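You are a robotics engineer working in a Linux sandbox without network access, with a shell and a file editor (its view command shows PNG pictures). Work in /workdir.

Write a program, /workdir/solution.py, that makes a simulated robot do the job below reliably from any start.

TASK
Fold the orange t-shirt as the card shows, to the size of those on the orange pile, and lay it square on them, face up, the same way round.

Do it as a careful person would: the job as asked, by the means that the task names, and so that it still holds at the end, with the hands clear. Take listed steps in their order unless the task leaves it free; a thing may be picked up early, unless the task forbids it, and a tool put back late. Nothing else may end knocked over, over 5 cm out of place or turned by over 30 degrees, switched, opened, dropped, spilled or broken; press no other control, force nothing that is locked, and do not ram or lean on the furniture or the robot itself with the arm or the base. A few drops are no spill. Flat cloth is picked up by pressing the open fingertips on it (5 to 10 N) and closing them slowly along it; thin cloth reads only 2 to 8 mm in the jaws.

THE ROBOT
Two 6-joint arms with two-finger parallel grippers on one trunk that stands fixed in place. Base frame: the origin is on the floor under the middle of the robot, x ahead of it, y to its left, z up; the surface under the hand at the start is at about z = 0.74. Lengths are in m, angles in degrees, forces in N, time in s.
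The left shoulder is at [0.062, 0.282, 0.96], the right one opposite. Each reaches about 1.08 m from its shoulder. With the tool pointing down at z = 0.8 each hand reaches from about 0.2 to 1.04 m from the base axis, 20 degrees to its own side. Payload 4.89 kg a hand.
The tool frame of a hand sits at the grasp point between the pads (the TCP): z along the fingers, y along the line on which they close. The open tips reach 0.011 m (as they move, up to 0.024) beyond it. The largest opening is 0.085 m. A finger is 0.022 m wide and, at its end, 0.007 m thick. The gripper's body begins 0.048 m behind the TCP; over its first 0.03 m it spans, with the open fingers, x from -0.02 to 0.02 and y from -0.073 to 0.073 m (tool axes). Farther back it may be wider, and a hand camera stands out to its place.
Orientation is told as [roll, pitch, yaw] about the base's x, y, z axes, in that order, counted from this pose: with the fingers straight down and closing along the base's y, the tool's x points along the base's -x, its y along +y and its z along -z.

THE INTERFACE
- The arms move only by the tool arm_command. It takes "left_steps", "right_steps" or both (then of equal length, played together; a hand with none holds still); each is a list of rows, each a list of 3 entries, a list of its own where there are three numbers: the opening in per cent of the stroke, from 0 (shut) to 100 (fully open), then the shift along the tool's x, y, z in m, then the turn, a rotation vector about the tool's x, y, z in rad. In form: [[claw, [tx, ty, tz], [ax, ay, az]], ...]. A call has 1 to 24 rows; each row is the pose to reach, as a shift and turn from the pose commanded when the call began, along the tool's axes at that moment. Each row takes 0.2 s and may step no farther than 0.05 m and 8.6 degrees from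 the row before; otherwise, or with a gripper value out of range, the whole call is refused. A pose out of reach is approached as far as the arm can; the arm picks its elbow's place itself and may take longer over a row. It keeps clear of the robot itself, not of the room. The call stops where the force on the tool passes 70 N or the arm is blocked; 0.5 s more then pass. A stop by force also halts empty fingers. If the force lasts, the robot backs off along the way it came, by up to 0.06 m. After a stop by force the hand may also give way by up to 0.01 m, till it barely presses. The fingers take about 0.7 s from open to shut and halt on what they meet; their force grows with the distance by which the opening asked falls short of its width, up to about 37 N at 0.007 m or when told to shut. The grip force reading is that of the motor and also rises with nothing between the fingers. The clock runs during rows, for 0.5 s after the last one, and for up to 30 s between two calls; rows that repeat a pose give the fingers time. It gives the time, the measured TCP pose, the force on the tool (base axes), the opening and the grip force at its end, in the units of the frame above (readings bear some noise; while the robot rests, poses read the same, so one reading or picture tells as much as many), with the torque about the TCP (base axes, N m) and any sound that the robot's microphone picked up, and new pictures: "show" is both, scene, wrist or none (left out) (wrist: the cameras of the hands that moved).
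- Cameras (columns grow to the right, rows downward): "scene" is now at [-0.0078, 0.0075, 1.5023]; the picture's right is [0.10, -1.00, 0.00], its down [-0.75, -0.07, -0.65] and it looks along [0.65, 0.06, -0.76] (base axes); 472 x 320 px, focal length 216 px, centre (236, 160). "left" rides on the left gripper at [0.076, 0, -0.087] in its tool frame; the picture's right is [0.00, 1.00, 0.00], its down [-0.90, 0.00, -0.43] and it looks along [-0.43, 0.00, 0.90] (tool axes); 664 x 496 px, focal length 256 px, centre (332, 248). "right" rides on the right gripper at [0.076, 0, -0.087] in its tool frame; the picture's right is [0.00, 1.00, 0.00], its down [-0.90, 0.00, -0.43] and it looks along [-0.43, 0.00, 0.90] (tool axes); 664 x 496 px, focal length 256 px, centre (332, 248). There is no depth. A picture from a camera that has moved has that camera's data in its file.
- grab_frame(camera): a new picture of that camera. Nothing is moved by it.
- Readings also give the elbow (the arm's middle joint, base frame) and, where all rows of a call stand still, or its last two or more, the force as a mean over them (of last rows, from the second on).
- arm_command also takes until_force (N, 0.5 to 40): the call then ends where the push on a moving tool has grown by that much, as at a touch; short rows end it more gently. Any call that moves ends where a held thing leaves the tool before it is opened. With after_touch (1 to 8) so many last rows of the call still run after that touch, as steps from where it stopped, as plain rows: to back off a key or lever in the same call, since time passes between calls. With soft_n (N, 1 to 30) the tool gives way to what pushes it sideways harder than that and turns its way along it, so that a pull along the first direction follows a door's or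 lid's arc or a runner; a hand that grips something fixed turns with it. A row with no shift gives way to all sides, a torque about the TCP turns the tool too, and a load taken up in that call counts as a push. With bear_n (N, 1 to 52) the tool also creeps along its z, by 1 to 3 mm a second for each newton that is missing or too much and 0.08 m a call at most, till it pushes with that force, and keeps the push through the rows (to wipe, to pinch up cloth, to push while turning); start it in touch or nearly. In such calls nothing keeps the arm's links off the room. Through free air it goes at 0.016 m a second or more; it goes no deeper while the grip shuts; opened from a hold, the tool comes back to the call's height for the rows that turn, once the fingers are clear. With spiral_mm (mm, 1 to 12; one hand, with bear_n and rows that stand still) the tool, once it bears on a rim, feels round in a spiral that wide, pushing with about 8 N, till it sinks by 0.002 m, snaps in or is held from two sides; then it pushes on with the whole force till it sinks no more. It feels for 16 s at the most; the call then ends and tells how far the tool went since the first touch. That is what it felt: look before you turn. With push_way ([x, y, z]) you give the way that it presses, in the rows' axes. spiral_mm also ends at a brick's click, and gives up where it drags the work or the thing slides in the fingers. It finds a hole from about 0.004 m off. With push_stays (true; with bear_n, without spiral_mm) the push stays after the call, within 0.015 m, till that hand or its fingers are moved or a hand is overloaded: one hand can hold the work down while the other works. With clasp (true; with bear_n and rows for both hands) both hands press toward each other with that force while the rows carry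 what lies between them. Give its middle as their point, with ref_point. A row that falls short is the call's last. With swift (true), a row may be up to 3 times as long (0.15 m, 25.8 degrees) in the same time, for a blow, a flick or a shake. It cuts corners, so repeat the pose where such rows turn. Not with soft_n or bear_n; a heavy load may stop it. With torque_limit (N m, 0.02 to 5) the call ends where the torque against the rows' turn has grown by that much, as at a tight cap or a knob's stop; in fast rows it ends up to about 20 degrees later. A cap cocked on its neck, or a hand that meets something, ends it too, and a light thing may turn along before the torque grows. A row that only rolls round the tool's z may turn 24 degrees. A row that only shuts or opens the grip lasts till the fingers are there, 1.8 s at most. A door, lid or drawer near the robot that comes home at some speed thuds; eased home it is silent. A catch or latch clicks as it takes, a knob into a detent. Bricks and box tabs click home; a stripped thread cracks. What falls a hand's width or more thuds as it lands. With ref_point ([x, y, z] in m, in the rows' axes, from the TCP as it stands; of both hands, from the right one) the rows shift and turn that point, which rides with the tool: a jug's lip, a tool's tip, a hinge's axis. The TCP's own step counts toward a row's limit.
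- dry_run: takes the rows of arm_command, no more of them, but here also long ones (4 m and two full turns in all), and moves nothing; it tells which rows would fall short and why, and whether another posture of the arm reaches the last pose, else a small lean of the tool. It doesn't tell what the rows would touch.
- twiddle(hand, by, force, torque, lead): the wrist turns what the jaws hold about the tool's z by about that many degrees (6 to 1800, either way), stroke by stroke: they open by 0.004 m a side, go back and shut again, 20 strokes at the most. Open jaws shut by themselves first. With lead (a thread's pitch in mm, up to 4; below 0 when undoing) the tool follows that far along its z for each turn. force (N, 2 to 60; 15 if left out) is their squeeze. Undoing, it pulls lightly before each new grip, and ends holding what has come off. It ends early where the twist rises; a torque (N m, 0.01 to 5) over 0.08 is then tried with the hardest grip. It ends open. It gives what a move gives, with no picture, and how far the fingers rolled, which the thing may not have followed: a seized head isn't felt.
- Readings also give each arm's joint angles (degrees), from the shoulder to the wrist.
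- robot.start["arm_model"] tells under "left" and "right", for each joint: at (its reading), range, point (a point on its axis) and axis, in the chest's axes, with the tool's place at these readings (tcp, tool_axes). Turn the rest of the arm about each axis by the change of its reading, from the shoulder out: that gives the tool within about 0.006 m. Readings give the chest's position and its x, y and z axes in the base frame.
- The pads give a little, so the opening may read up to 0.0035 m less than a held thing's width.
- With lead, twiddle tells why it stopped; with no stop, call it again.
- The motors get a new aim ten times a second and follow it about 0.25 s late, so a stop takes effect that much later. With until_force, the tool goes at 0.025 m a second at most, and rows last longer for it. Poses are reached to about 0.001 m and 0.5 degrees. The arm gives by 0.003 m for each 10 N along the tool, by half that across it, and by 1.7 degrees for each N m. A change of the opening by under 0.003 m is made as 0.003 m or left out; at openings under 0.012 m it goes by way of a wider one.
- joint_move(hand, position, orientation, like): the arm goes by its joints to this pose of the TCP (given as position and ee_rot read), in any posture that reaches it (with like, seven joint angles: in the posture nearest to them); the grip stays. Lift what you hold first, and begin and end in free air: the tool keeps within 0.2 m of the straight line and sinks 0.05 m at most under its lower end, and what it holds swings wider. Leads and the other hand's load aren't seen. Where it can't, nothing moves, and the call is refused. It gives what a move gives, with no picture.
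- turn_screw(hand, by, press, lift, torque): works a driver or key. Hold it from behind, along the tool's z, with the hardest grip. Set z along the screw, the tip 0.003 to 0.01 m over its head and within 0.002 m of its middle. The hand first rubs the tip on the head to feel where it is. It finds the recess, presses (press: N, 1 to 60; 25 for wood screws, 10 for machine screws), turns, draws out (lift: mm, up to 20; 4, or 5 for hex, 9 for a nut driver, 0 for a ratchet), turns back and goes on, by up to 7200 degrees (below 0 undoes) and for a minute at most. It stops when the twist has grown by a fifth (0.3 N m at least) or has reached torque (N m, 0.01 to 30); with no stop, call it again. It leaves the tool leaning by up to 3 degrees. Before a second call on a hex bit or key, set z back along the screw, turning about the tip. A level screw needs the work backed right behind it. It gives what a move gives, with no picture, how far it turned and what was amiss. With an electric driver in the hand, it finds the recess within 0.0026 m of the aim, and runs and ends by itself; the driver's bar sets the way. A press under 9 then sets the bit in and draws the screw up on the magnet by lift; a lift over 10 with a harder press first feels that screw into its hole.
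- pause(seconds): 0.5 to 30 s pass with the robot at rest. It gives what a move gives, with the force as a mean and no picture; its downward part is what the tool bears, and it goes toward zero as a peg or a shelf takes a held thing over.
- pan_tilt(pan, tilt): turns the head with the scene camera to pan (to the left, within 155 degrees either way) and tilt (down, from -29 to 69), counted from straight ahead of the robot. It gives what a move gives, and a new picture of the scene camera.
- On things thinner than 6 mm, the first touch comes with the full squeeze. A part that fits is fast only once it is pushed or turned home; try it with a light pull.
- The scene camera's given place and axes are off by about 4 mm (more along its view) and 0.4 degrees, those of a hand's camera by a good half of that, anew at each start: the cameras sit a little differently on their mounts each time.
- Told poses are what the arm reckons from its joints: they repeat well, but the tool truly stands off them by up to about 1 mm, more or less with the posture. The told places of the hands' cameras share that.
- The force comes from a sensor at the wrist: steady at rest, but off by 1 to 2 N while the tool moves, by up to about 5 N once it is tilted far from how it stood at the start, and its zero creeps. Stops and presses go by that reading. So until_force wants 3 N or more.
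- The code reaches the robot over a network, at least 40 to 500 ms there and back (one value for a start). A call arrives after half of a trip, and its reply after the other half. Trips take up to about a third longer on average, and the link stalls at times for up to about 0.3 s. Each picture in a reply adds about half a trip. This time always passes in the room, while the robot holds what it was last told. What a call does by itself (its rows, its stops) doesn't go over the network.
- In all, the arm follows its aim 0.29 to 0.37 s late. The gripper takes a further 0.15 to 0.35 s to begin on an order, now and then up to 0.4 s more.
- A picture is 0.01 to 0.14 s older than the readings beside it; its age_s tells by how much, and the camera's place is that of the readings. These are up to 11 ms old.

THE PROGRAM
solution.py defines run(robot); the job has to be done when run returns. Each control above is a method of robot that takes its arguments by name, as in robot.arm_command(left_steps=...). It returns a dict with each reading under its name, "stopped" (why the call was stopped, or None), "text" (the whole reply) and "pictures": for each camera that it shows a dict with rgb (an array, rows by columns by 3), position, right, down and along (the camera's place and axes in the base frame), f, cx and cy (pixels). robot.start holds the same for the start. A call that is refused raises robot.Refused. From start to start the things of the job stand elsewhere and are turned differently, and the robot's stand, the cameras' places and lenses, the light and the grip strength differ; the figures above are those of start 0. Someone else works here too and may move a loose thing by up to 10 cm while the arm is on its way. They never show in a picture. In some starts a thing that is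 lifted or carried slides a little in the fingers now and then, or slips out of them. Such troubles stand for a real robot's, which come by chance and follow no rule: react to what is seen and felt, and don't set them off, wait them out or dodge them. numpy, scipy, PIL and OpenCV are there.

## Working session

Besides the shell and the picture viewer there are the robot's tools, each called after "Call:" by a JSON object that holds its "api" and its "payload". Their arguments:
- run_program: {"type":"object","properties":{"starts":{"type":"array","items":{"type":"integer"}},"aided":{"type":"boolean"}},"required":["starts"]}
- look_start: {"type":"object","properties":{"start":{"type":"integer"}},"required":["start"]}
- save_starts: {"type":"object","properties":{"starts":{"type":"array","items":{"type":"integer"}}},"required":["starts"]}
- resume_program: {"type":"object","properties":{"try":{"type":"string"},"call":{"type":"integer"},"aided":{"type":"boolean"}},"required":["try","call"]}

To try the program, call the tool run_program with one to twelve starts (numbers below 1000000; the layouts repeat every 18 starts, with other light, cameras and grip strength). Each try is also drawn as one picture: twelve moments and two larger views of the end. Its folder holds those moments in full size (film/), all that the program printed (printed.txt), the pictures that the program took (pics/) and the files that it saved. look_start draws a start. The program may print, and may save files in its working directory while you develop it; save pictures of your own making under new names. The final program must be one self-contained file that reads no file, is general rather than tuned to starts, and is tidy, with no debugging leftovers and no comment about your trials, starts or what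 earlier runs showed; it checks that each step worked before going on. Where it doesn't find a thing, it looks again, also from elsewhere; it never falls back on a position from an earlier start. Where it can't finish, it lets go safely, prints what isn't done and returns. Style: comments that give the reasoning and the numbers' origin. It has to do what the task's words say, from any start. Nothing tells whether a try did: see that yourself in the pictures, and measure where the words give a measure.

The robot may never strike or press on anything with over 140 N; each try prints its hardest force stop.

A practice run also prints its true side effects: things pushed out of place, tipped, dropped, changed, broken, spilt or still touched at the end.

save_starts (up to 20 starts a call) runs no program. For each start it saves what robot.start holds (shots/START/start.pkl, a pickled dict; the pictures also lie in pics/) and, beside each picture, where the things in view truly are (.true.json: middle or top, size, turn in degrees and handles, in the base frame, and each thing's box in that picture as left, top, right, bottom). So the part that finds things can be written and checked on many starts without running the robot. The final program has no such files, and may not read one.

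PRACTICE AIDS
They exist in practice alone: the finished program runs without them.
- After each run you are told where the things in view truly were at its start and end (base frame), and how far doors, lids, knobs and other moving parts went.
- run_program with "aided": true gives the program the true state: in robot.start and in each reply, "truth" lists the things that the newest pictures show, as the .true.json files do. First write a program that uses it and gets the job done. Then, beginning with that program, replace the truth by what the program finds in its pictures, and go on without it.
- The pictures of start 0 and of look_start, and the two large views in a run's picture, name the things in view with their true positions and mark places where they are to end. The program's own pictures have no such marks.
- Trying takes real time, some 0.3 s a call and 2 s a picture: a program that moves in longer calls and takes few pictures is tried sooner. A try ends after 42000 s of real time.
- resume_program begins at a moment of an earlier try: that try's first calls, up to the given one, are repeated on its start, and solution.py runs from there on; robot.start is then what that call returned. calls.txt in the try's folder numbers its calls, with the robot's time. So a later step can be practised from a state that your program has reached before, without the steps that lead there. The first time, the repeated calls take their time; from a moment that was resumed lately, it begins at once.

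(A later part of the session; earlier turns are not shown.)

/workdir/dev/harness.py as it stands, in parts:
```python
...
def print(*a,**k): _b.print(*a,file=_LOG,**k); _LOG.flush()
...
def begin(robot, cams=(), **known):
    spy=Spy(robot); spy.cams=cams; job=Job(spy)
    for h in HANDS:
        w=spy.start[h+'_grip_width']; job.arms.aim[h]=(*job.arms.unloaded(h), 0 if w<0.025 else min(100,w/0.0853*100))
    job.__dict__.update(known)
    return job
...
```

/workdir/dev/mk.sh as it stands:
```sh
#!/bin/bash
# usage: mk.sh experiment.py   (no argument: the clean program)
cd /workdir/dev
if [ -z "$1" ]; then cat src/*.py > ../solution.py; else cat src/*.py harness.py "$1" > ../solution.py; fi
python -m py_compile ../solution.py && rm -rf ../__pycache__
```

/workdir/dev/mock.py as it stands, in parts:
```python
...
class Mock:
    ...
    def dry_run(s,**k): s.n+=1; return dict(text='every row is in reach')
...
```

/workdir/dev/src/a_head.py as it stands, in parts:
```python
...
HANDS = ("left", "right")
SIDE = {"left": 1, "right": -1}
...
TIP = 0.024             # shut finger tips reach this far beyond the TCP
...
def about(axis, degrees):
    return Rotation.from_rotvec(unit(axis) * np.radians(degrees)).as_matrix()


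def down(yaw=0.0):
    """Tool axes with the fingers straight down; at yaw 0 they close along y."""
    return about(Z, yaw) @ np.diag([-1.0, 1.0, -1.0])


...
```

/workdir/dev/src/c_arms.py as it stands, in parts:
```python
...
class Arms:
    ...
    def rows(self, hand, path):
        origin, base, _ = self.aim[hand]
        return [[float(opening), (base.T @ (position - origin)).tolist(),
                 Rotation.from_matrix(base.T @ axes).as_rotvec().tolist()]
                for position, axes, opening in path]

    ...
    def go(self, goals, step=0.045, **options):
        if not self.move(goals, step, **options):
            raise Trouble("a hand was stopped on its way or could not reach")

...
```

View /workdir/dev/out/a.png

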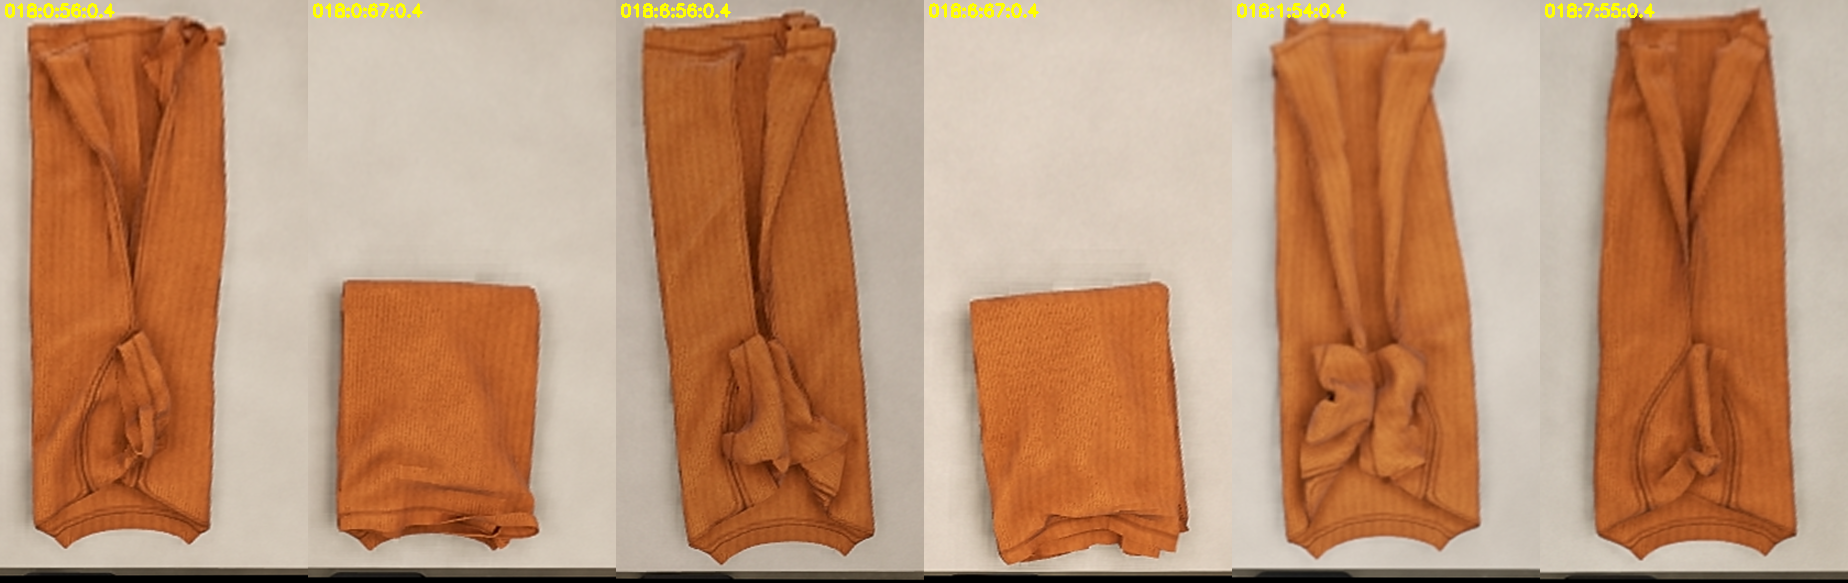

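```bash
cd /workdir/dev; cat > e6.py <<'E'
def run(robot):
    import re
    job=begin(robot); arms=job.arms
    def pose(h,p,g,z,cam,y0,back,zz):
        R=about(Z,-SIDE[h]*z)@about(Y,-p)@about(X,-SIDE[h]*g)@down(cam)
        return np.array([0.418-back,y0+SIDE[h]*0.075,zz])-TIP*R[:,2],R,100
    for cam in ((90,90),(-90,90)):
      cams=dict(zip(HANDS,cam))
      arms.go({h:[(np.array([0.55,0.15*SIDE[h],0.98]),down(cams[h]),100)] for h in HANDS})
      for p in (35,40,45,50):
        for y0 in (-0.04,0,0.04):
          out=''
          for gl,gr,zl,zr in ((10,10,0,0),(20,20,0,0),(30,15,0,0),(0,0,15,15),(0,0,25,25),(15,0,15,15)):
            G={'left':(gl,zl),'right':(gr,zr)}
            st={h+'_steps':arms.rows(h,[pose(h,p,*G[h],cams[h],y0,b,z) for b,z in ((0.03,0.9),(0.035,0.74),(0,0.74))]) for h in HANDS}
            t=robot.dry_run(**st)['text']
            if p==50 and y0==0.04 and gl==20: print(t[:900])
            m=re.findall(r'(left|right)[^.]*?(would meet [a-z\' ]*|out of reach)',t); sh=re.findall(r'short by ([0-9.]+) m',t)
            out+='| %-16s'%(''.join(a[0] for a,b in m)+' '+','.join(sh[:2]) if sh else 'ok')
          print(cam,p,'%5.2f'%y0,out)
E
./mk.sh e6.py
```

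```text
(no output)
```

Call:
{"api": "run_program", "payload": {"starts": [0]}}

```text
start 0: the program ran to its end; ended at 16 s after 146 calls; force stops 0; side effects: none; picture: runs/019_start0/film.png
truly, at the start (base frame, m): orange t-shirt middle [0.636, 0.08, 0.751], its own corners (two of the hem, then the upper outer ends) [[0.534, 0.212, 0.742], [0.478, -0.074, 0.742], [0.702, -0.138, 0.741], [0.622, 0.257, 0.741]], the middle of its top edge [0.808, 0.122, 0.742], 54% lying open; folded orange t-shirt middle [0.584, -0.321, 0.771], turned -86.0 degrees; folded orange t-shirt middle [0.597, -0.325, 0.75], turned -88.0 degrees; folding card middle [0.87, -0.339, 0.842], turned -100.0 degrees; lantern stem middle [0.53, 0.616, 0.808], turned -90.0 degrees; teal lantern rib middle [0.732, 0.598, 0.81], turned -180.0 degrees
truly, at the end (base frame, m): orange t-shirt middle [0.636, 0.08, 0.751], its own corners (two of the hem, then the upper outer ends) [[0.534, 0.212, 0.742], [0.478, -0.074, 0.742], [0.702, -0.138, 0.741], [0.622, 0.257, 0.741]], the middle of its top edge [0.808, 0.122, 0.742], 54% lying open; folded orange t-shirt middle [0.584, -0.321, 0.771], turned -86.0 degrees; folded orange t-shirt middle [0.597, -0.325, 0.75], turned -88.0 degrees; folding card middle [0.87, -0.339, 0.842], turned -100.0 degrees
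```

```bash
cd /workdir; grep -v '^#' runs/019_start0/log.txt | cut -c1-700
```

```text
(90, 90) 35 -0.04 | ok              | ok              | ok              | ok              | ok              | ok              
(90, 90) 35  0.00 | ok              | ok              | ok              | ok              | ok              | ok              
(90, 90) 35  0.04 | ok              | ok              | l 0.136         | ok              | ok              | ok              
(90, 90) 40 -0.04 | ok              | ok              | l 0.019         | ok              | ok              | ok              
(90, 90) 40  0.00 | ok              | ok              | l 0.019         | ok              | ok              | ok              
(90, 90) 40  0.04 | ok              | ok              | l 0.004         | ok              | ok              | ok              
(90, 90) 45 -0.04 | lr 0.026,0.006  | lr 0.02,0.031   | lr 0.039,0.014  | r 0.026         | lr 0.032,0.005  | lr 0.014,0.026  
(90, 90) 45  0.00 | lr 0.004,0.004  | lr 0.02,0.021   | lr 0.038,0.012  | lr 0.015,0.025  | lr 0.004,0.004  | lr 0.012,0.025  
(90, 90) 45  0.04 | lr 0.005,0.031  | lr 0.029,0.02   | lr 0.01,0.011   | l 0.035         | lr 0.004,0.004  | l 0.042         
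(90, 90) 50 -0.04 | lr 0.024,0.029  | lr 0.041,0.061  | lr 0.059,0.036  | lr 0.022,0.026  | lr 0.028,0.035  | lr 0.036,0.026  
(90, 90) 50  0.00 | lr 0.026,0.028  | lr 0.042,0.042  | lr 0.058,0.035  | lr 0.024,0.025  | lr 0.028,0.029  | lr 0.036,0.025  
left hand would fall short: row 2, 3 (row 2: the arm would meet the robot's body; short by 0.059 m and 0.0 degrees; no clear posture reaches the last pose from here; it does with the tool turned by [-4.0, -14.0, 3.0] degrees about the base axes)
right hand would fall short: row 2, 3 (row 2: the arm would meet the robot's body; short by 0.041 m and 0.0 degrees; no clear posture reaches the last pose from here; it does with the tool turned by [-10.0, 10.0, -6.0] degrees about the base axes)
(90, 90) 50  0.04 | lr 0.029,0.025  | lr 0.059,0.041  | lr 0.015,0.034  | lr 0.026,0.022  | lr 0.032,0.028  | lr 0.003,0.022  
(-90, 90) 35 -0.04 | ok              | ok              | ok              | ok              | ok              | ok              
(-90, 90) 35  0.00 | ok              | ok              | ok              | ok              | ok              | ok              
(-90, 90) 35  0.04 | ok              | ok              | l 0.136         | ok              | ok              | ok              
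(-90, 90) 40 -0.04 | ok              | ok              | l 0.019         | ok              | ok              | ok              
(-90, 90) 40  0.00 | ok              | ok              | l 0.019         | ok              | ok              | ok              
(-90, 90) 40  0.04 | ok              | ok              | l 0.004         | ok              | ok              | ok              
(-90, 90) 45 -0.04 | lr 0.026,0.006  | lr 0.02,0.031   | lr 0.039,0.014  | r 0.026         | lr 0.032,0.005  | lr 0.014,0.026  
(-90, 90) 45  0.00 | lr 0.004,0.004  | lr 0.02,0.021   | lr 0.038,0.012  | lr 0.015,0.025  | lr 0.004,0.004  | lr 0.012,0.025  
(-90, 90) 45  0.04 | lr 0.005,0.031  | lr 0.029,0.02   | lr 0.01,0.011   | l 0.035         | lr 0.004,0.004  | l 0.042         
(-90, 90) 50 -0.04 | lr 0.024,0.029  | lr 0.041,0.061  | lr 0.059,0.036  | lr 0.022,0.026  | lr 0.028,0.035  | lr 0.036,0.026  
(-90, 90) 50  0.00 | lr 0.026,0.028  | lr 0.042,0.042  | lr 0.058,0.035  | lr 0.024,0.025  | lr 0.028,0.029  | lr 0.036,0.025  
left hand would fall short: row 2, 3 (row 2: the arm would meet the robot's body; short by 0.059 m and 0.0 degrees; no clear posture reaches the last pose from here; it does with the tool turned by [4.0, 14.0, -3.0] degrees about the base axes)
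right hand would fall short: row 2, 3 (row 2: the arm would meet the robot's body; short by 0.041 m and 0.0 degrees; no clear posture reaches the last pose from here; it does with the tool turned by [-10.0, 10.0, -6.0] degrees about the base axes)
(-90, 90) 50  0.04 | lr 0.029,0.025  | lr 0.059,0.041  | lr 0.015,0.034  | lr 0.026,0.022  | lr 0.032,0.028  | lr 0.003,0.022  
```

```bash
cd /workdir/dev; ls; wc -l src/*; cat src/a_head.py src/b_vision.py
```

```text
base.py
caps.py
crumple.npy
d_job_old.py
e1.py
e2.py
e3.py
e4.py
e5.py
e6.py
harness.py
ik2.py
kin.py
log.txt
m1.py
m2.py
mk.sh
mock.py
mont.py
out
p1.py
p10.py
p2.py
p3.py
p4.py
p5.py
p6.py
p7.py
p8.py
p9.py
sh2.py
show.py
src
t1.py
t2.py
t3.py
v1.py
viz.py
zoom.py
   94 src/a_head.py
  125 src/b_vision.py
  116 src/c_arms.py
  276 src/d_job.py
    2 src/z_run.py
  613 total
"""Fold the orange t-shirt as the card shows and lay it on the pile.

The card's steps are: face down, sides in, hem to top, turn over. Each step is
planned from a hand camera's picture and checked in the next one.
"""
import cv2
import numpy as np
from scipy.spatial import cKDTree
from scipy.spatial.transform import Rotation

HANDS = ("left", "right")
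SIDE = {"left": 1, "right": -1}
X, Y, Z = np.eye(3)

TABLE = 0.7405          # height at which the finger tips meet the table
CLOTH = TABLE + 0.002   # top of the flat shirt: two layers of 1 mm
TIP = 0.024             # shut finger tips reach this far beyond the TCP

# The shirt laid flat, as (along, across) from the point between the collar's peaks.
PEAK = np.array([0.0, 0.058])
SEAM = np.array([0.050, 0.153])
SLEEVE_TIP = np.array([0.135, 0.270])
SLEEVE_LOW = np.array([0.205, 0.200])
ARMPIT = np.array([0.190, 0.178])
HEM = np.array([0.472, 0.177])
SHOULDER_LINE = float(np.linalg.norm(SLEEVE_TIP - PEAK))


class Trouble(Exception):
    """A step went wrong in a way that it cannot mend by itself."""


# ---------------------------------------------------------------- geometry

def unit(v):
    return np.asarray(v, float) / np.linalg.norm(v)


def about(axis, degrees):
    return Rotation.from_rotvec(unit(axis) * np.radians(degrees)).as_matrix()


def down(yaw=0.0):
    """Tool axes with the fingers straight down; at yaw 0 they close along y."""
    return about(Z, yaw) @ np.diag([-1.0, 1.0, -1.0])


def heading(v):
    return float(np.degrees(np.arctan2(v[1], v[0])))


def wrap(degrees, period=360.0):
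    return (degrees + period / 2) % period - period / 2


def flat(v, z=0.0):
    return np.array([v[0], v[1], z])


class Frame:
    """Axes in the table's plane: u along the shirt, v to the left of u."""

    def __init__(self, origin, angle):
        self.origin, self.angle = np.array(origin, float), float(angle)
        self.u, self.v = about(Z, angle)[:2, :2].T

    def at(self, along, across):
        return self.origin + np.multiply.outer(along, self.u) + np.multiply.outer(across, self.v)

    def local(self, points):
        return (np.asarray(points) - self.origin) @ np.array([self.u, self.v]).T


def area(outline):
    return cv2.contourArea(np.float32(outline))


def resampled(outline, step=0.002):
    """The closed outline, anticlockwise, with evenly spaced points."""
    if cv2.contourArea(np.float32(outline), True) < 0:
        outline = outline[::-1]
    ring = np.vstack([outline, outline[:1]])
    s = np.r_[0, np.cumsum(np.linalg.norm(np.diff(ring, axis=0), axis=1))]
    t = np.arange(0, s[-1], step)
    return np.c_[np.interp(t, s, ring[:, 0]), np.interp(t, s, ring[:, 1])]


def inside(outline, points):
    """How far the points lie inside the outline (negative: outside)."""
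    ring = np.float32(outline)
    return np.array([cv2.pointPolygonTest(ring, (float(x), float(y)), True)
                     for x, y in np.atleast_2d(points)])


# ------------------------------------------------------------------ vision

def onto(pic, pixels, z):
    """Where the rays through these pixels (column, row) meet the height z."""
    pixels = np.asarray(pixels, float) + 0.5
    rays = (np.array(pic["along"])
            + np.outer((pixels[:, 0] - pic["cx"]) / pic["f"], pic["right"])
            + np.outer((pixels[:, 1] - pic["cy"]) / pic["f"], pic["down"]))
    eye = np.array(pic["position"])
    reach = (z - eye[2]) / np.minimum(rays[:, 2], -0.05)
    return eye[:2] + rays[:, :2] * reach[:, None]


def pixel_of(pic, points, z):
    d = np.c_[points, np.full(len(points), z)] - pic["position"]
    depth = np.maximum(d @ pic["along"], 1e-3)
    return np.c_[pic["cx"] + pic["f"] * (d @ pic["right"]) / depth,
                 pic["cy"] + pic["f"] * (d @ pic["down"]) / depth] - 0.5


def warmth(rgb):
    """(red - blue) / red: about 0.78 on the cloth and 0.05 on the table, in any light."""
    rgb = np.float32(rgb)
    return (rgb[..., 0] - rgb[..., 2]) / np.maximum(rgb[..., 0], 60.0)


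def orange_patches(pic):
    """Outlines, in pixels, of the orange things. The cut at half the cloth's warmth
    is made in a threefold enlargement, which puts an edge to a third of a pixel."""
    rgb = cv2.GaussianBlur(np.float32(pic["rgb"]), (0, 0), 0.6)
    rgb = cv2.resize(rgb, None, fx=3, fy=3, interpolation=cv2.INTER_LINEAR)
    warm = warmth(rgb)
    mask = np.uint8((warm > 0.42) & (rgb[..., 1] < 0.85 * rgb[..., 0]))
    mask = cv2.morphologyEx(mask, cv2.MORPH_OPEN, np.ones((3, 3), np.uint8))
    rings, _ = cv2.findContours(mask, cv2.RETR_EXTERNAL, cv2.CHAIN_APPROX_NONE)
    patches = []
    for ring in rings:
        if cv2.contourArea(ring) > 400:
            smooth = cv2.blur(np.float32(np.tile(ring[:, 0], (3, 1))), (1, 5))
            patches.append((smooth[len(ring):2 * len(ring):2] + 0.5) / 3 - 0.5)
    return patches


def table_edges(pic):
    """x of the white table's near and far edge, and y of its left edge."""
    xs, ys = np.arange(0.33, 1.10, 0.002), np.arange(-0.3, 0.75, 0.002)
    grid = np.stack(np.meshgrid(xs, ys, indexing="ij"), -1)
    where = np.float32(pixel_of(pic, grid.reshape(-1, 2), TABLE)).reshape(grid.shape)
    rgb = np.float32(cv2.remap(pic["rgb"], where, None, cv2.INTER_LINEAR))
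    darkest = rgb.min(-1)
    # White is bright in all three colours; floor, green table and cloth are not.
    white = darkest > 0.72 * np.percentile(darkest, 85)
    ahead = np.flatnonzero(white.mean(1) > 0.15)
    across = np.flatnonzero(white[ahead[0]:ahead[-1]].mean(0) > 0.5)
    return xs[ahead[0]] - 0.001, xs[ahead[-1]] + 0.001, ys[across[-1]] + 0.001


def corners(outline, span=7, least=35.0):
    """Indices of the outward corners of a resampled outline."""
    before, after = outline - np.roll(outline, span, 0), np.roll(outline, -span, 0) - outline
    turn = wrap(np.degrees(np.arctan2(*after.T[::-1]) - np.arctan2(*before.T[::-1])))
    sharpest = np.max([np.roll(turn, k) for k in range(-span, span + 1)], 0)
    return np.flatnonzero((turn >= sharpest) & (turn > least))


def shoulder_lines(outline):
    """The two edges from the collar's peaks to the sleeves' tips, or None.

    They are the only pair of nearly straight edges of that length which run between
    outward corners and start a neck's width apart. Each comes as points 2 mm apart,
    from the peak outward; going round anticlockwise, the first leads to the collar.
    """
    n, marks = len(outline), corners(outline)
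    runs = []
    for i in marks:
        for j in marks:
            chord, arc = np.linalg.norm(outline[j] - outline[i]), (j - i) % n * 0.002
            if abs(chord - SHOULDER_LINE) < 0.035 and arc < 1.08 * chord:
                runs.append((i, j, abs(chord - SHOULDER_LINE) + arc - chord))
    pairs = [(e + f, i, j, k, m) for i, j, e in runs for k, m, f in runs
             if 0.03 < (k - j) % n * 0.002 < 0.20
             and 0.03 < np.linalg.norm(outline[k] - outline[j]) < 0.14]
    if not pairs:
        return None
    _, i, j, k, m = min(pairs)
    return (outline[(j - np.arange((j - i) % n + 1)) % n],
            outline[(k + np.arange((m - k) % n + 1)) % n])


def mirrored(points):
    return np.vstack([points, np.array(points) * (1, -1)])


def between(a, b):
    return np.linspace(a, b, int(np.linalg.norm(np.subtract(b, a)) / 0.006) + 2)


# The edges of the flat shirt that show however the sleeves lie.
BODY = mirrored(np.vstack([between((HEM[0], 0), HEM), between(HEM, (0.26, HEM[1])), between(PEAK, SEAM)]))


def fitted(model, outline, guess):
    """The frame near `guess` in which the model's edge points lie on the outline,
    and how far each stays from it. Points that fit badly get little say."""
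    tree, frame = cKDTree(outline), guess
    for slack in np.geomspace(0.04, 0.004, 40):
        miss, index = tree.query(frame.at(*model.T))
        weight = 1 / (1 + (miss / slack) ** 2)
        mine, theirs = np.average(model, 0, weight), np.average(outline[index], 0, weight)
        (xx, xy), (yx, yy) = ((model - mine).T * weight) @ (outline[index] - theirs)
        angle = heading((xx + yy, xy - yx))
        frame = Frame(theirs - Frame((0, 0), angle).at(*mine), angle)
    return frame, tree.query(frame.at(*model.T))[0]



def boxed(outline, angle):
    """The smallest rectangle round an outline: its frame, with the origin in the middle
    of one end and u nearest to this angle, its length and its width."""
    turn = cv2.minAreaRect(np.float32(outline))[2]
    axes = Frame((0, 0), angle + wrap(turn - angle, 90))
    low, high = axes.local(outline).min(0), axes.local(outline).max(0)
    return Frame(axes.at(low[0], (low[1] + high[1]) / 2), axes.angle), *(high - low)
```

```bash
cd /workdir/dev; cat src/c_arms.py
```

```text
# -------------------------------------------------------------------- arms

def stretch(hand, position, axes):
    """Distance from shoulder to wrist that this pose asks for; the arm has 0.817 m.

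    The links are those of the robot's arm model: the first axis stands at
    (0.06, +-0.42, 0.96), the wrist lies 0.134 m inward of the arm's plane, and its
    last two links are 0.100 and 0.242 m long.
    """
    wrist = position - 0.242 * axes[:, 2] - (0.06, 0.42 * SIDE[hand], 0.96)
    swing = np.arctan2(wrist[1], wrist[0]) + SIDE[hand] * np.arcsin(0.134 / np.hypot(*wrist[:2]))
    ahead = np.array([np.cos(swing), np.sin(swing), 0.0])
    joint = wrist - 0.100 * unit(np.cross(axes[:, 2], np.cross(Z, ahead)))
    return float(np.hypot(joint @ ahead, joint[2]))


def tips_at(point, axes, lift=0.0):
    """TCP for finger tips over this point, their lowest corner `lift` above the table."""
    corner = 0.011 * abs(axes[2, 0]) + 0.007 * abs(axes[2, 1])
    return flat(point, TABLE + lift + corner) - TIP * axes[:, 2]


def leaned(hand, point, axes, most=30):
    """These axes, leaned about the closing line just as far as the reach calls for.
    Leaning about that line keeps both finger tips at one height."""
    tries = [about(axes[:, 1], a) @ axes for a in sorted(range(-most, most + 1, 2), key=abs)]
    needs = [stretch(hand, tips_at(point, a, 0.03), a) for a in tries]
    return next((a for a, need in zip(tries, needs) if need < 0.803), tries[int(np.argmin(needs))])


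def closing_along(direction, near_yaw):
    """Fingers down and closing along this direction, in the nearer of the two ways."""
    return down(near_yaw + wrap(heading(direction) - 90 - near_yaw, 180))


class Arms:
    """Moves the hands to poses given in the base frame, as (position, axes, opening)."""

    def __init__(self, robot):
        self.robot, self.reply = robot, robot.start
        self.aim = {hand: (*self.pose(hand), 100.0) for hand in HANDS}

    def pose(self, hand):
        turn = Rotation.from_euler("xyz", self.reply[hand + "_ee_rot"], degrees=True)
        return np.array(self.reply[hand + "_position"]), turn.as_matrix() @ down()

    def width(self, hand):
        return self.reply[hand + "_grip_width"]

    def unloaded(self, hand):
        """The measured pose, less what a load bends the arm: 0.15 mm for each newton
        across the tool and twice that along it."""
        position, axes = self.pose(hand)
        force = np.array(self.reply[hand + "_wrist_force"])
        if np.linalg.norm(force) > 3:
            position = position - 0.00015 * (force + axes[:, 2] * (force @ axes[:, 2]))
        return position, axes

    def rows(self, hand, path):
        origin, base, _ = self.aim[hand]
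        return [[float(opening), (base.T @ (position - origin)).tolist(),
                 Rotation.from_matrix(base.T @ axes).as_rotvec().tolist()]
                for position, axes, opening in path]

    def plan(self, goals, step):
        """Cut the way through each hand's goals into rows within a row's limits.
        What a goal leaves out (or gives as None) stays as it is."""
        paths = {hand: [self.aim[hand]] for hand in goals}
        for stage in zip(*goals.values()):
            legs, count = {}, 1
            for hand, goal in zip(goals, stage):
                old = paths[hand][-1]
                new = [o if g is None else g for o, g in zip(old, (*goal, None, None, None))]
                shift = np.array(new[0]) - old[0]
                turn = Rotation.from_matrix(old[1].T @ new[1]).as_rotvec()
                legs[hand] = old, shift, turn, new[2] - old[2]
                count = max(count, np.linalg.norm(shift) / step, np.degrees(np.linalg.norm(turn)) / 8.0)
            count = int(np.ceil(count - 1e-6))
            for hand, (old, shift, turn, grip) in legs.items():
                paths[hand] += [(old[0] + shift * t, old[1] @ Rotation.from_rotvec(turn * t).as_matrix(),
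                                 old[2] + grip * t) for t in np.arange(1, count + 1) / count]
        return {hand: path[1:] for hand, path in paths.items()}

    def move(self, goals, step=0.045, **options):
        """Play the goals of one hand or both together. Tells whether they got there."""
        paths = self.plan(goals, step)
        for first in range(0, len(next(iter(paths.values()))), 24):
            parts = {hand: path[first:first + 24] for hand, path in paths.items()}
            self.reply = self.robot.arm_command(
                **{hand + "_steps": self.rows(hand, part) for hand, part in parts.items()}, **options)
            cut_short = bool(self.reply["stopped"]) or "out of reach" in self.reply["text"]
            worst = 0.0
            for hand, part in parts.items():
                position, axes, opening = part[-1]
                reached, turned = self.unloaded(hand)
                if "bear_n" in options:     # the tool sets its own depth
                    position = position + axes[:, 2] * ((reached - position) @ axes[:, 2])
                miss = np.linalg.norm(reached - position)
                astray = cut_short or miss > 0.005
                self.aim[hand] = (reached, turned, opening) if astray else (position, axes, opening)
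                worst = max(worst, miss)
            if self.reply["stopped"] or worst > 0.015:
                return False
        return True

    def go(self, goals, step=0.045, **options):
        if not self.move(goals, step, **options):
            raise Trouble("a hand was stopped on its way or could not reach")

    def raised(self, hand, by):
        return (self.aim[hand][0] + by * Z,)

    def picture(self, hand):
        return self.robot.grab_frame(camera=hand)["pictures"][hand]
```

```bash
cd /workdir/dev; cat src/d_job.py; cat harness.py e5.py mk.sh
```

```text
# ----------------------------------------------------------------- the job

ASKEW = 21.0
PINCH_OPENING = 42      # per cent
EMPTY = 0.0008
P = dict(arc=0.16, slack1=0.02, across=0.163, slack2=0.006, start=-0.04, top=0.50, pitch2=30, step2=0.03, toe2=0, up2=0.07,
         side_end=150, side_roll=40, side_arc=0.8, side_in=0.012, side_open=42, side_loop=0.004, hem_along=0.44, hem_turn=20,
         press=4, hem_end=165, hem_roll=25, hem_in=0.024, hem_open=42, hem_across=0.078, hem_short=0.008,
         over=0.055, grasp_pitch=48, grasp_across=0.075, lay_pitch=0, lay_z=0.008, lay_in=0.0)


class Job:
    def __init__(self, robot):
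        self.arms = Arms(robot)
        self.pile = None

    # ---- looking

    def overview(self, y=0.13):
        """Raise both hands and return the left hand's picture of the whole table."""
        arms = self.arms
        goals = {"left": (np.array([0.66, y, 1.21]), about(Y, -3) @ down(), 100),
                 "right": (np.array([0.66, -0.40, 1.10]), down(), 100)}
        arms.go({hand: [arms.raised(hand, max(0.0, 0.86 - arms.aim[hand][0][2])), goal, goal]
                 for hand, goal in goals.items()})
        return arms.picture("left")

    def patches_on_table(self, pic):
        outlines = [(onto(pic, patch, CLOTH), patch) for patch in orange_patches(pic)]
        return [patch for outline, patch in outlines
                if outline[:, 0].min() < self.far - 0.05 and outline[:, 1].min() < self.left - 0.05]

    def shirt_in(self, pic, z=CLOTH):
        outlines = [onto(pic, patch, z) for patch in self.patches_on_table(pic)]
        outlines = [o for o in outlines if self.pile is None or inside(o, self.pile.at(0.12, 0))[0] < 0]
        return resampled(max(outlines, key=area))

    def find_pile(self, shirt):
        pic = self.arms.picture("right")
        outlines = [onto(pic, patch, 0.765) for patch in self.patches_on_table(pic)]
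        pile = max((o for o in outlines if inside(shirt, o.mean(0))[0] < -0.05), key=area)
        self.pile, self.length, self.width = boxed(pile, 0)
        self.pile_left = pile[:, 1].max()

    def survey(self):
        pic = self.overview()
        self.near, self.far, self.left = table_edges(pic)
        shirt = self.shirt_in(pic)
        self.find_pile(shirt)
        return shirt

    # ---- cloth handling

    def pinch(self, grips, opening=PINCH_OPENING):
        """Press the open tips on the cloth at each hand's (point, axes) and shut them."""
        arms = self.arms
        arms.go({hand: [(tips_at(point, axes, 0.08), axes, opening), (tips_at(point, axes, 0.006),)]
                 for hand, (point, axes) in grips.items()})
        arms.move({hand: [(), (None, None, 0)] for hand in grips}, bear_n=7)
        if not all(arms.width(hand) > EMPTY for hand in grips):
            raise Trouble("no pinch")

    def fold(self, grips, line, way, end, roll, arc=0.8, opening=42):
        arms = self.arms
        self.pinch({hand: grip[:2] for hand, grip in grips.items()}, opening)
        hinge, goals, away = np.cross(Z, flat(way)), {}, {}
        for hand, (point, axes, upright) in grips.items():
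            radius = (line - point) @ way
            rolled = [about(hinge, a) @ about(flat(way), b) @ upright for a in range(roll, -1, -5) for b in (0, 8, -8, 16, -16)]
            target = point + way * 2 * radius
            last = next((a for a in rolled if stretch(hand, tips_at(target, a, 0.06), a) < 0.80), axes)
            turn = Rotation.from_matrix(last @ axes.T).as_rotvec()
            goals[hand] = []
            for angle in np.linspace(0, end, 7)[1:]:
                turned = Rotation.from_rotvec(turn * angle / end).as_matrix() @ axes
                height = arc * radius * np.sin(np.radians(angle))
                ahead = -radius * np.cos(np.radians(angle))
                goals[hand].append((tips_at(point + way * (radius + ahead), turned, height), turned))
            away[hand] = [(goals[hand][-1][0] + flat(0.02 * way, 0.03),), (goals[hand][-1][0] + flat(0.02 * way, 0.07),)]
        arms.go(goals, step=0.025)
        arms.go({hand: [(None, None, 40)] for hand in HANDS})
        arms.go(away, step=0.025)

    def slide(self, now, goal, spots):
        arms = self.arms

        def pose(hand, t, lift):
            frame = Frame(now.origin + t * (goal.origin - now.origin), now.angle + t * (goal.angle - now.angle))
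            along, across, yaw = spots[hand]
            axes = down(frame.angle + yaw)
            return tips_at(frame.at(along, across), axes, lift), axes, 30

        arms.go({hand: [pose(hand, 0, 0.08), pose(hand, 0, 0.014)] for hand in HANDS})
        arms.move({hand: [()] for hand in HANDS}, bear_n=P["press"])
        lifts = {hand: arms.aim[hand][0][2] - pose(hand, 0, 0)[0][2] for hand in HANDS}
        arms.move({hand: [pose(hand, t, lifts[hand]) for t in (1 / 3, 2 / 3, 1)] for hand in HANDS}, step=0.015, bear_n=P["press"])
        arms.go({hand: [arms.raised(hand, 0.05)] for hand in HANDS}, step=0.025)

    # ---- step 1

    def face_down(self, shirt):
        arms = self.arms
        lines = dict(zip(("right", "left"), shoulder_lines(shirt)))
        grips = {}
        for hand, line in lines.items():
            k = len(line) - 1 - int((0.258 - P["arc"]) / 0.002)
            along = unit(line[k + 10] - line[k - 10])
            inward = SIDE[hand] * np.array([-along[1], along[0]])
            point = line[k] + 0.012 * inward
            grips[hand] = point, leaned(hand, point, closing_along(along, 20 * SIDE[hand]))
        self.pinch(grips)
        held = np.array([np.interp(P["arc"], [0, 0.107, 0.252], c) for c in zip(PEAK, SEAM, SLEEVE_TIP)]) + (0.010, -P["slack1"])
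        hang = HEM[0] - held[0] + 0.03
        frame = Frame((self.near + 0.07 - held[0], max(self.pile_left + 0.29, min(self.left - 0.30, 0.0))), 0)

        def holding(hand, along, height, pitch):
            axes = about(Z, frame.angle) @ about(Y, -pitch) @ down(15 * SIDE[hand])
            return flat(frame.at(along, SIDE[hand] * held[1]), TABLE + height) - 0.015 * axes[:, 2], axes

        arms.go({hand: [arms.raised(hand, 0.05), holding(hand, 0.34, 0.27, 35),
                        holding(hand, 0.50, hang + 0.04, 65), (), (), ()] for hand in HANDS})
        arms.go({hand: [holding(hand, 0.50, hang - 0.02, 65), holding(hand, held[0] + 0.14, 0.15, 55),
                        holding(hand, held[0] + 0.03, 0.07, 45), holding(hand, held[0], 0.05, 42)]
                 for hand in HANDS}, step=0.035)
        arms.go({hand: [(None, None, 40)] for hand in HANDS})
        arms.go({hand: [holding(hand, held[0] - 0.02, 0.08, 38), holding(hand, held[0], 0.14, 25)] for hand in HANDS})
        return frame

    def spread(self, now):
        arms = self.arms
        frame = Frame((self.near + 0.033, max(self.pile_left + 0.225, min(self.left - 0.33, 0.02))), ASKEW)
        held, across, start, top, pitch = HEM[0] - 0.012, P["across"], P["start"], P["top"], P["pitch2"]
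        grips = {}
        for hand in HANDS:
            point = now.at(held, SIDE[hand] * across)
            grips[hand] = point, leaned(hand, point, down(now.angle))
        self.pinch(grips)

        def holding(hand, along, height, pitch=None):
            point = frame.at(along, SIDE[hand] * (across - P["slack2"]))
            axes = down(frame.angle)
            axes = leaned(hand, point, axes) if pitch is None else about(flat(frame.v), -pitch) @ axes
            if pitch is not None and height > 0.2:
                axes = about(Z, P["toe2"] * SIDE[hand]) @ axes
            return tips_at(point, axes, height), axes

        arms.go({hand: [arms.raised(hand, 0.05), holding(hand, 0.18, 0.30, pitch),
                        holding(hand, start, top, pitch), (), (), (), ()] for hand in HANDS})
        arms.go({hand: [holding(hand, start + 0.08, top - P["up2"], pitch), holding(hand, 0.30, 0.14, 30),
                        holding(hand, held - 0.05, 0.035), holding(hand, held, 0.012)] for hand in HANDS}, step=P["step2"])
        arms.go({hand: [(None, None, 40)] for hand in HANDS})
        arms.go({hand: [arms.raised(hand, 0.05)] for hand in HANDS}, step=0.025)
        return frame

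    # ---- step 2

    def side_in(self, frame, shirt, side):
        edge = frame.local(shirt) * (1, side)
        sleeve = edge[(edge[:, 0] < 0.26) & (edge[:, 1] > 0.12)]
        for across in np.arange(sleeve[:, 1].max() - P["side_in"], 0.13, -0.002):
            chord = sleeve[sleeve[:, 1] > across, 0]
            if np.ptp(chord) > 0.055:
                break
        cuff = frame.at((chord.min() + chord.max()) / 2, side * across)
        band = edge[(abs(edge[:, 0] - P["hem_along"]) < 0.015) & (edge[:, 1] > 0)]
        hem = frame.at(P["hem_along"], side * (np.median(band[:, 1]) - P["side_in"]))
        grips = {}
        for hand, point in (("right", cuff), ("left", hem)):
            turn = P["hem_turn"] if (hand, side) == ("left", -1) else 0
            upright = down(frame.angle - 90 * side + turn)
            grips[hand] = point, leaned(hand, point, upright), upright
        self.fold(grips, frame.at(0, side * (self.width / 2 - P["side_loop"])), -side * frame.v,
                  P["side_end"], P["side_roll"], P["side_arc"], P["side_open"])

    # ---- step 3

    def square_up(self, strip):
        goal = Frame((self.near + 0.012, 0.0), 0)
        self.slide(strip, goal, {"right": (0.11, -0.04, 0), "left": (0.37, 0.04, 0)})
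        return goal

    def hem_to_top(self, strip, length):
        grips = {}
        for hand in HANDS:
            point = strip.at(length - P["hem_in"], SIDE[hand] * P["hem_across"])
            upright = about(flat(strip.u), -10 * SIDE[hand]) @ down(strip.angle - 90 * SIDE[hand])
            grips[hand] = point, upright, upright
        self.fold(grips, strip.at((length + P["hem_short"]) / 2, 0), -strip.u, P["hem_end"], P["hem_roll"], 0.8, P["hem_open"])

    # ---- step 4

    def to_edge(self, pack):
        goal = Frame((self.near - P["over"], -0.008), 0)
        self.slide(pack, goal, {hand: (0.15, 0.078 * SIDE[hand], -90 * SIDE[hand]) for hand in HANDS})
        return goal

    def turn_over(self, pack, length):
        arms, across = self.arms, P["grasp_across"]
        depth = self.near - 0.012 - pack.origin[0]

        def axes_of(hand, angle, pitch, splay):
            return about(Z, angle) @ about(Y, -pitch) @ about(X, -SIDE[hand] * splay) @ down(90)

        last = (self.length + length) / 2 - depth - 0.005 + P["lay_in"]
        splay, shift = {"right": 18}, np.zeros(2)
        for splay["left"], back in [(a, 0) for a in range(20, 46, 5)] + [(45, b) for b in np.arange(0.01, 0.1, 0.01)]:
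            shift = back * unit((-0.8, 0.6))
            axes = axes_of("left", self.pile.angle, P["lay_pitch"], splay["left"])
            if stretch("left", flat(self.pile.at(last + shift[0], across + shift[1]), 0.80) - TIP * axes[:, 2], axes) < 0.803:
                break

        def grasping(hand, back, z, opening):
            axes = axes_of(hand, pack.angle, P["grasp_pitch"], min(splay[hand], 30))
            return flat(pack.at(depth - back, SIDE[hand] * across), z) - TIP * axes[:, 2], axes, opening

        arms.go({hand: [grasping(hand, 0.03, 0.90, 100), grasping(hand, 0.04, 0.80, 100), grasping(hand, 0.04, 0.742, 100),
                        grasping(hand, 0.0, 0.738, 100)] for hand in HANDS}, step=0.035)
        arms.go({hand: [grasping(hand, 0.0, 0.742, 50), grasping(hand, 0.0, 0.744, 0), ()] for hand in HANDS})
        hang = length - depth

        def holding(hand, frame, along, z, pitch):
            axes = axes_of(hand, frame.angle, pitch, splay[hand] if frame is not pack else min(splay[hand], 30))
            return flat(frame.at(along, SIDE[hand] * across), z) - TIP * axes[:, 2], axes

        top = 0.781
        place = Frame(self.pile.at(*shift), self.pile.angle)
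        first = last - hang - 0.005
        arms.go({hand: [holding(hand, pack, depth + 0.03, 0.80, 45), holding(hand, pack, depth + 0.13, 0.92, 15),
                        holding(hand, pack, depth + 0.16, top + hang + 0.04, 0),
                        holding(hand, place, first, top + hang + 0.04, 0), (), ()] for hand in HANDS}, step=0.035)
        arms.go({hand: [holding(hand, place, first + hang * np.sin(a), top + P["lay_z"] + 0.93 * hang * np.cos(a), P["lay_pitch"] * a / 1.57)
                        for a in np.radians([5, 20, 35, 50, 65, 78])] + [holding(hand, place, last, top + P["lay_z"], P["lay_pitch"])]
                 for hand in HANDS}, step=0.02)

        def let_go(hands):
            arms.go({hand: [(None, None, 55)] for hand in hands})
            arms.go({hand: [(arms.aim[hand][0] + flat(0.025 * place.u, 0.03) * (1 if hand == "right" else 0.5) - 0.02 * arms.aim[hand][1][:, 2],),
                            (arms.aim[hand][0] + flat(0.01 * place.u, 0.05) - 0.08 * arms.aim[hand][1][:, 2],)] for hand in hands}, step=0.02)

        if shift.any():
            let_go(["left"])
            arms.go({"right": [holding("right", self.pile, last, top + P["lay_z"], P["lay_pitch"])]}, step=0.01)
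            let_go(["right"])
        else:
            let_go(HANDS)

    def do(self):
        shirt = self.survey()
        frame = self.face_down(shirt)
        frame, _ = fitted(BODY, self.shirt_in(self.overview()), frame)
        frame = self.spread(frame)
        shirt = self.shirt_in(self.overview())
        frame, _ = fitted(BODY, shirt, frame)
        self.side_in(frame, shirt, -1)
        shirt = self.shirt_in(self.overview())
        frame, _ = fitted(BODY[BODY[:, 1] > -0.09], shirt, frame)
        self.side_in(frame, shirt, 1)
        strip, length, width = boxed(self.shirt_in(self.overview()), frame.angle)
        print("strip", strip.origin, strip.angle, length, width)
        strip = self.square_up(strip)
        strip, length, width = boxed(self.shirt_in(self.overview()), strip.angle)
        print("strip", strip.origin, strip.angle, length, width)
        self.hem_to_top(strip, length)
        pack, length, width = boxed(self.shirt_in(self.overview(), 0.748), strip.angle)
        print("pack", pack.origin, pack.angle, length, width)
        pack = self.to_edge(pack)
        shirt = self.shirt_in(self.overview(), 0.748)
        pack, seen, width = boxed(shirt, pack.angle)
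        pack = Frame(pack.at(seen - length, 0), pack.angle)
        print("pack", pack.origin, pack.angle, seen, width)
        self.find_pile(shirt)
        self.turn_over(pack, length)
        self.overview()
        self.arms.picture("right")




# ======================= development harness =======================
import time as _time, builtins as _b
_LOG=open('log.txt','w')
def print(*a,**k): _b.print(*a,file=_LOG,**k); _LOG.flush()
np.set_printoptions(precision=4, suppress=True, linewidth=170)
class Spy:
    def __init__(s, robot):
        s.r=robot; s.start=robot.start; s.Refused=robot.Refused; s.t0=_time.time(); s.cams=(); s.n=0
        if robot.start['time']>0: s.start=robot.pause(seconds=0.5)
    def truth(s,r):
        for t in r.get('truth') or []:
            if t['name']=='orange t-shirt': print('   truth',{k:v for k,v in t.items() if k not in('name','box')})
    def arm_command(s, **kw):
        r=s.r.arm_command(**kw); s.n+=1
        hs=[h for h in HANDS if h+'_steps' in kw]
        print('#%d t%.1f real %.0f n%d %s'%(s.n,r['time'],_time.time()-s.t0,len(kw[hs[0]+'_steps']),{k:v for k,v in kw.items() if 'steps' not in k} or ''),
              *['| %s %s %s F%s w%.4f g%.0f'%(h[0],r[h+'_position'],r[h+'_ee_rot'],r[h+'_wrist_force'],r[h+'_grip_width'],r[h+'_finger_force']) for h in hs])
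        extra=[l[:300] for l in r['text'].split('\n') if any(w in l for w in ('short','stopped','sound','heard','left the','slip','slid'))]
        if extra or r['stopped']: print('      >>',r['stopped'],extra)
        if s.cams and min(r[h+'_position'][2] for h in hs)<1.09 or s.cams and r[hs[0]+'_grip_width']<0.02:
            for c in s.cams:
                if c=='scene' or c in hs: s.r.grab_frame(camera=c); s.n+=1
        return r
    def grab_frame(s, **kw):
        r=s.r.grab_frame(**kw); s.n+=1
        if r['pictures'][kw['camera']]['position'][2]>1.05: s.truth(r)
        return r
    def __getattr__(s,k):
        s.n+=1
        return getattr(s.r,k)
def begin(robot, cams=(), **known):
    spy=Spy(robot); spy.cams=cams; job=Job(spy)
    for h in HANDS:
        w=spy.start[h+'_grip_width']; job.arms.aim[h]=(*job.arms.unloaded(h), 0 if w<0.025 else min(100,w/0.0853*100))
    job.__dict__.update(known)
    return job
_STARTS=np.array([[0.568, 0.294, 1.051, 0.533, -0.175, 0.993], [0.633, 0.145, 1.063, 0.681, -0.369, 1.049], [0.593, 0.248, 1.072, 0.601, -0.357, 0.986], [0.568, 0.229, 0.996, 0.633, -0.233, 1.05], [0.724, 0.347, 0.987, 0.654, -0.288, 0.985], [0.696, 0.35, 1.002, 0.521, -0.294, 1.023], [0.499, 0.255, 1.034, 0.548, -0.295, 1.035], [0.549, 0.113, 1.061, 0.503, -0.319, 1.04], [0.501, 0.252, 1.087, 0.712, -0.318, 0.986], [0.633, 0.357, 0.989, 0.608, -0.11, 1.044], [0.54, 0.148, 0.997, 0.534, -0.259, 1.016], [0.602, 0.186, 1.05, 0.63, -0.276, 0.989], [0.692, 0.283, 1.029, 0.564, -0.242, 1.079], [0.631, 0.219, 1.087, 0.543, -0.297, 1.077], [0.658, 0.146, 0.997, 0.616, -0.396, 1.087], [0.678, 0.294, 1.042, 0.641, -0.298, 1.028], [0.535, 0.168, 1.075, 0.659, -0.363, 1.018], [0.571, 0.378, 0.997, 0.538, -0.156, 1.012]])
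def layout(robot): return int(np.argmin(np.linalg.norm(_STARTS-(robot.start['left_position']+robot.start['right_position']),axis=1)))
V={0:{},
1:dict(slack2=0.002,side_end=135,hem_end=155),
2:dict(across=0.168,slack2=0.003,side_end=165,side_roll=45),
3:dict(top=0.45,start=0.0,side_end=150,side_roll=25,hem_roll=40),
4:dict(pitch2=10,side_in=0.008,side_open=35,hem_open=35,hem_in=0.02),
5:dict(pitch2=45,side_in=0.016,hem_end=172),
6:dict(toe2=20,side_end=135,side_roll=45,side_arc=0.9),
7:dict(toe2=-20),
8:dict(start=-0.10,top=0.47,up2=0.10,pitch2=20,side_end=165,side_arc=0.9),
9:dict(step2=0.048,up2=0.05,arc=0.20,lay_pitch=-15),
10:dict(arc=0.21,top=0.42,start=0.03,side_open=50,hem_open=50,hem_in=0.028),
11:dict(slack2=0.0,step2=0.02,lay_pitch=-15,side_end=140)}
def run(robot):
    P.update(V.get(layout(robot),{}))
    job=begin(robot)
    try: job.do()
    except Exception as e:
        import traceback; print(traceback.format_exc()); _b.print('ERR',repr(e))
#!/bin/bash
# usage: mk.sh experiment.py   (no argument: the clean program)
cd /workdir/dev
if [ -z "$1" ]; then cat src/*.py > ../solution.py; else cat src/*.py harness.py "$1" > ../solution.py; fi
python -m py_compile ../solution.py && rm -rf ../__pycache__
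```

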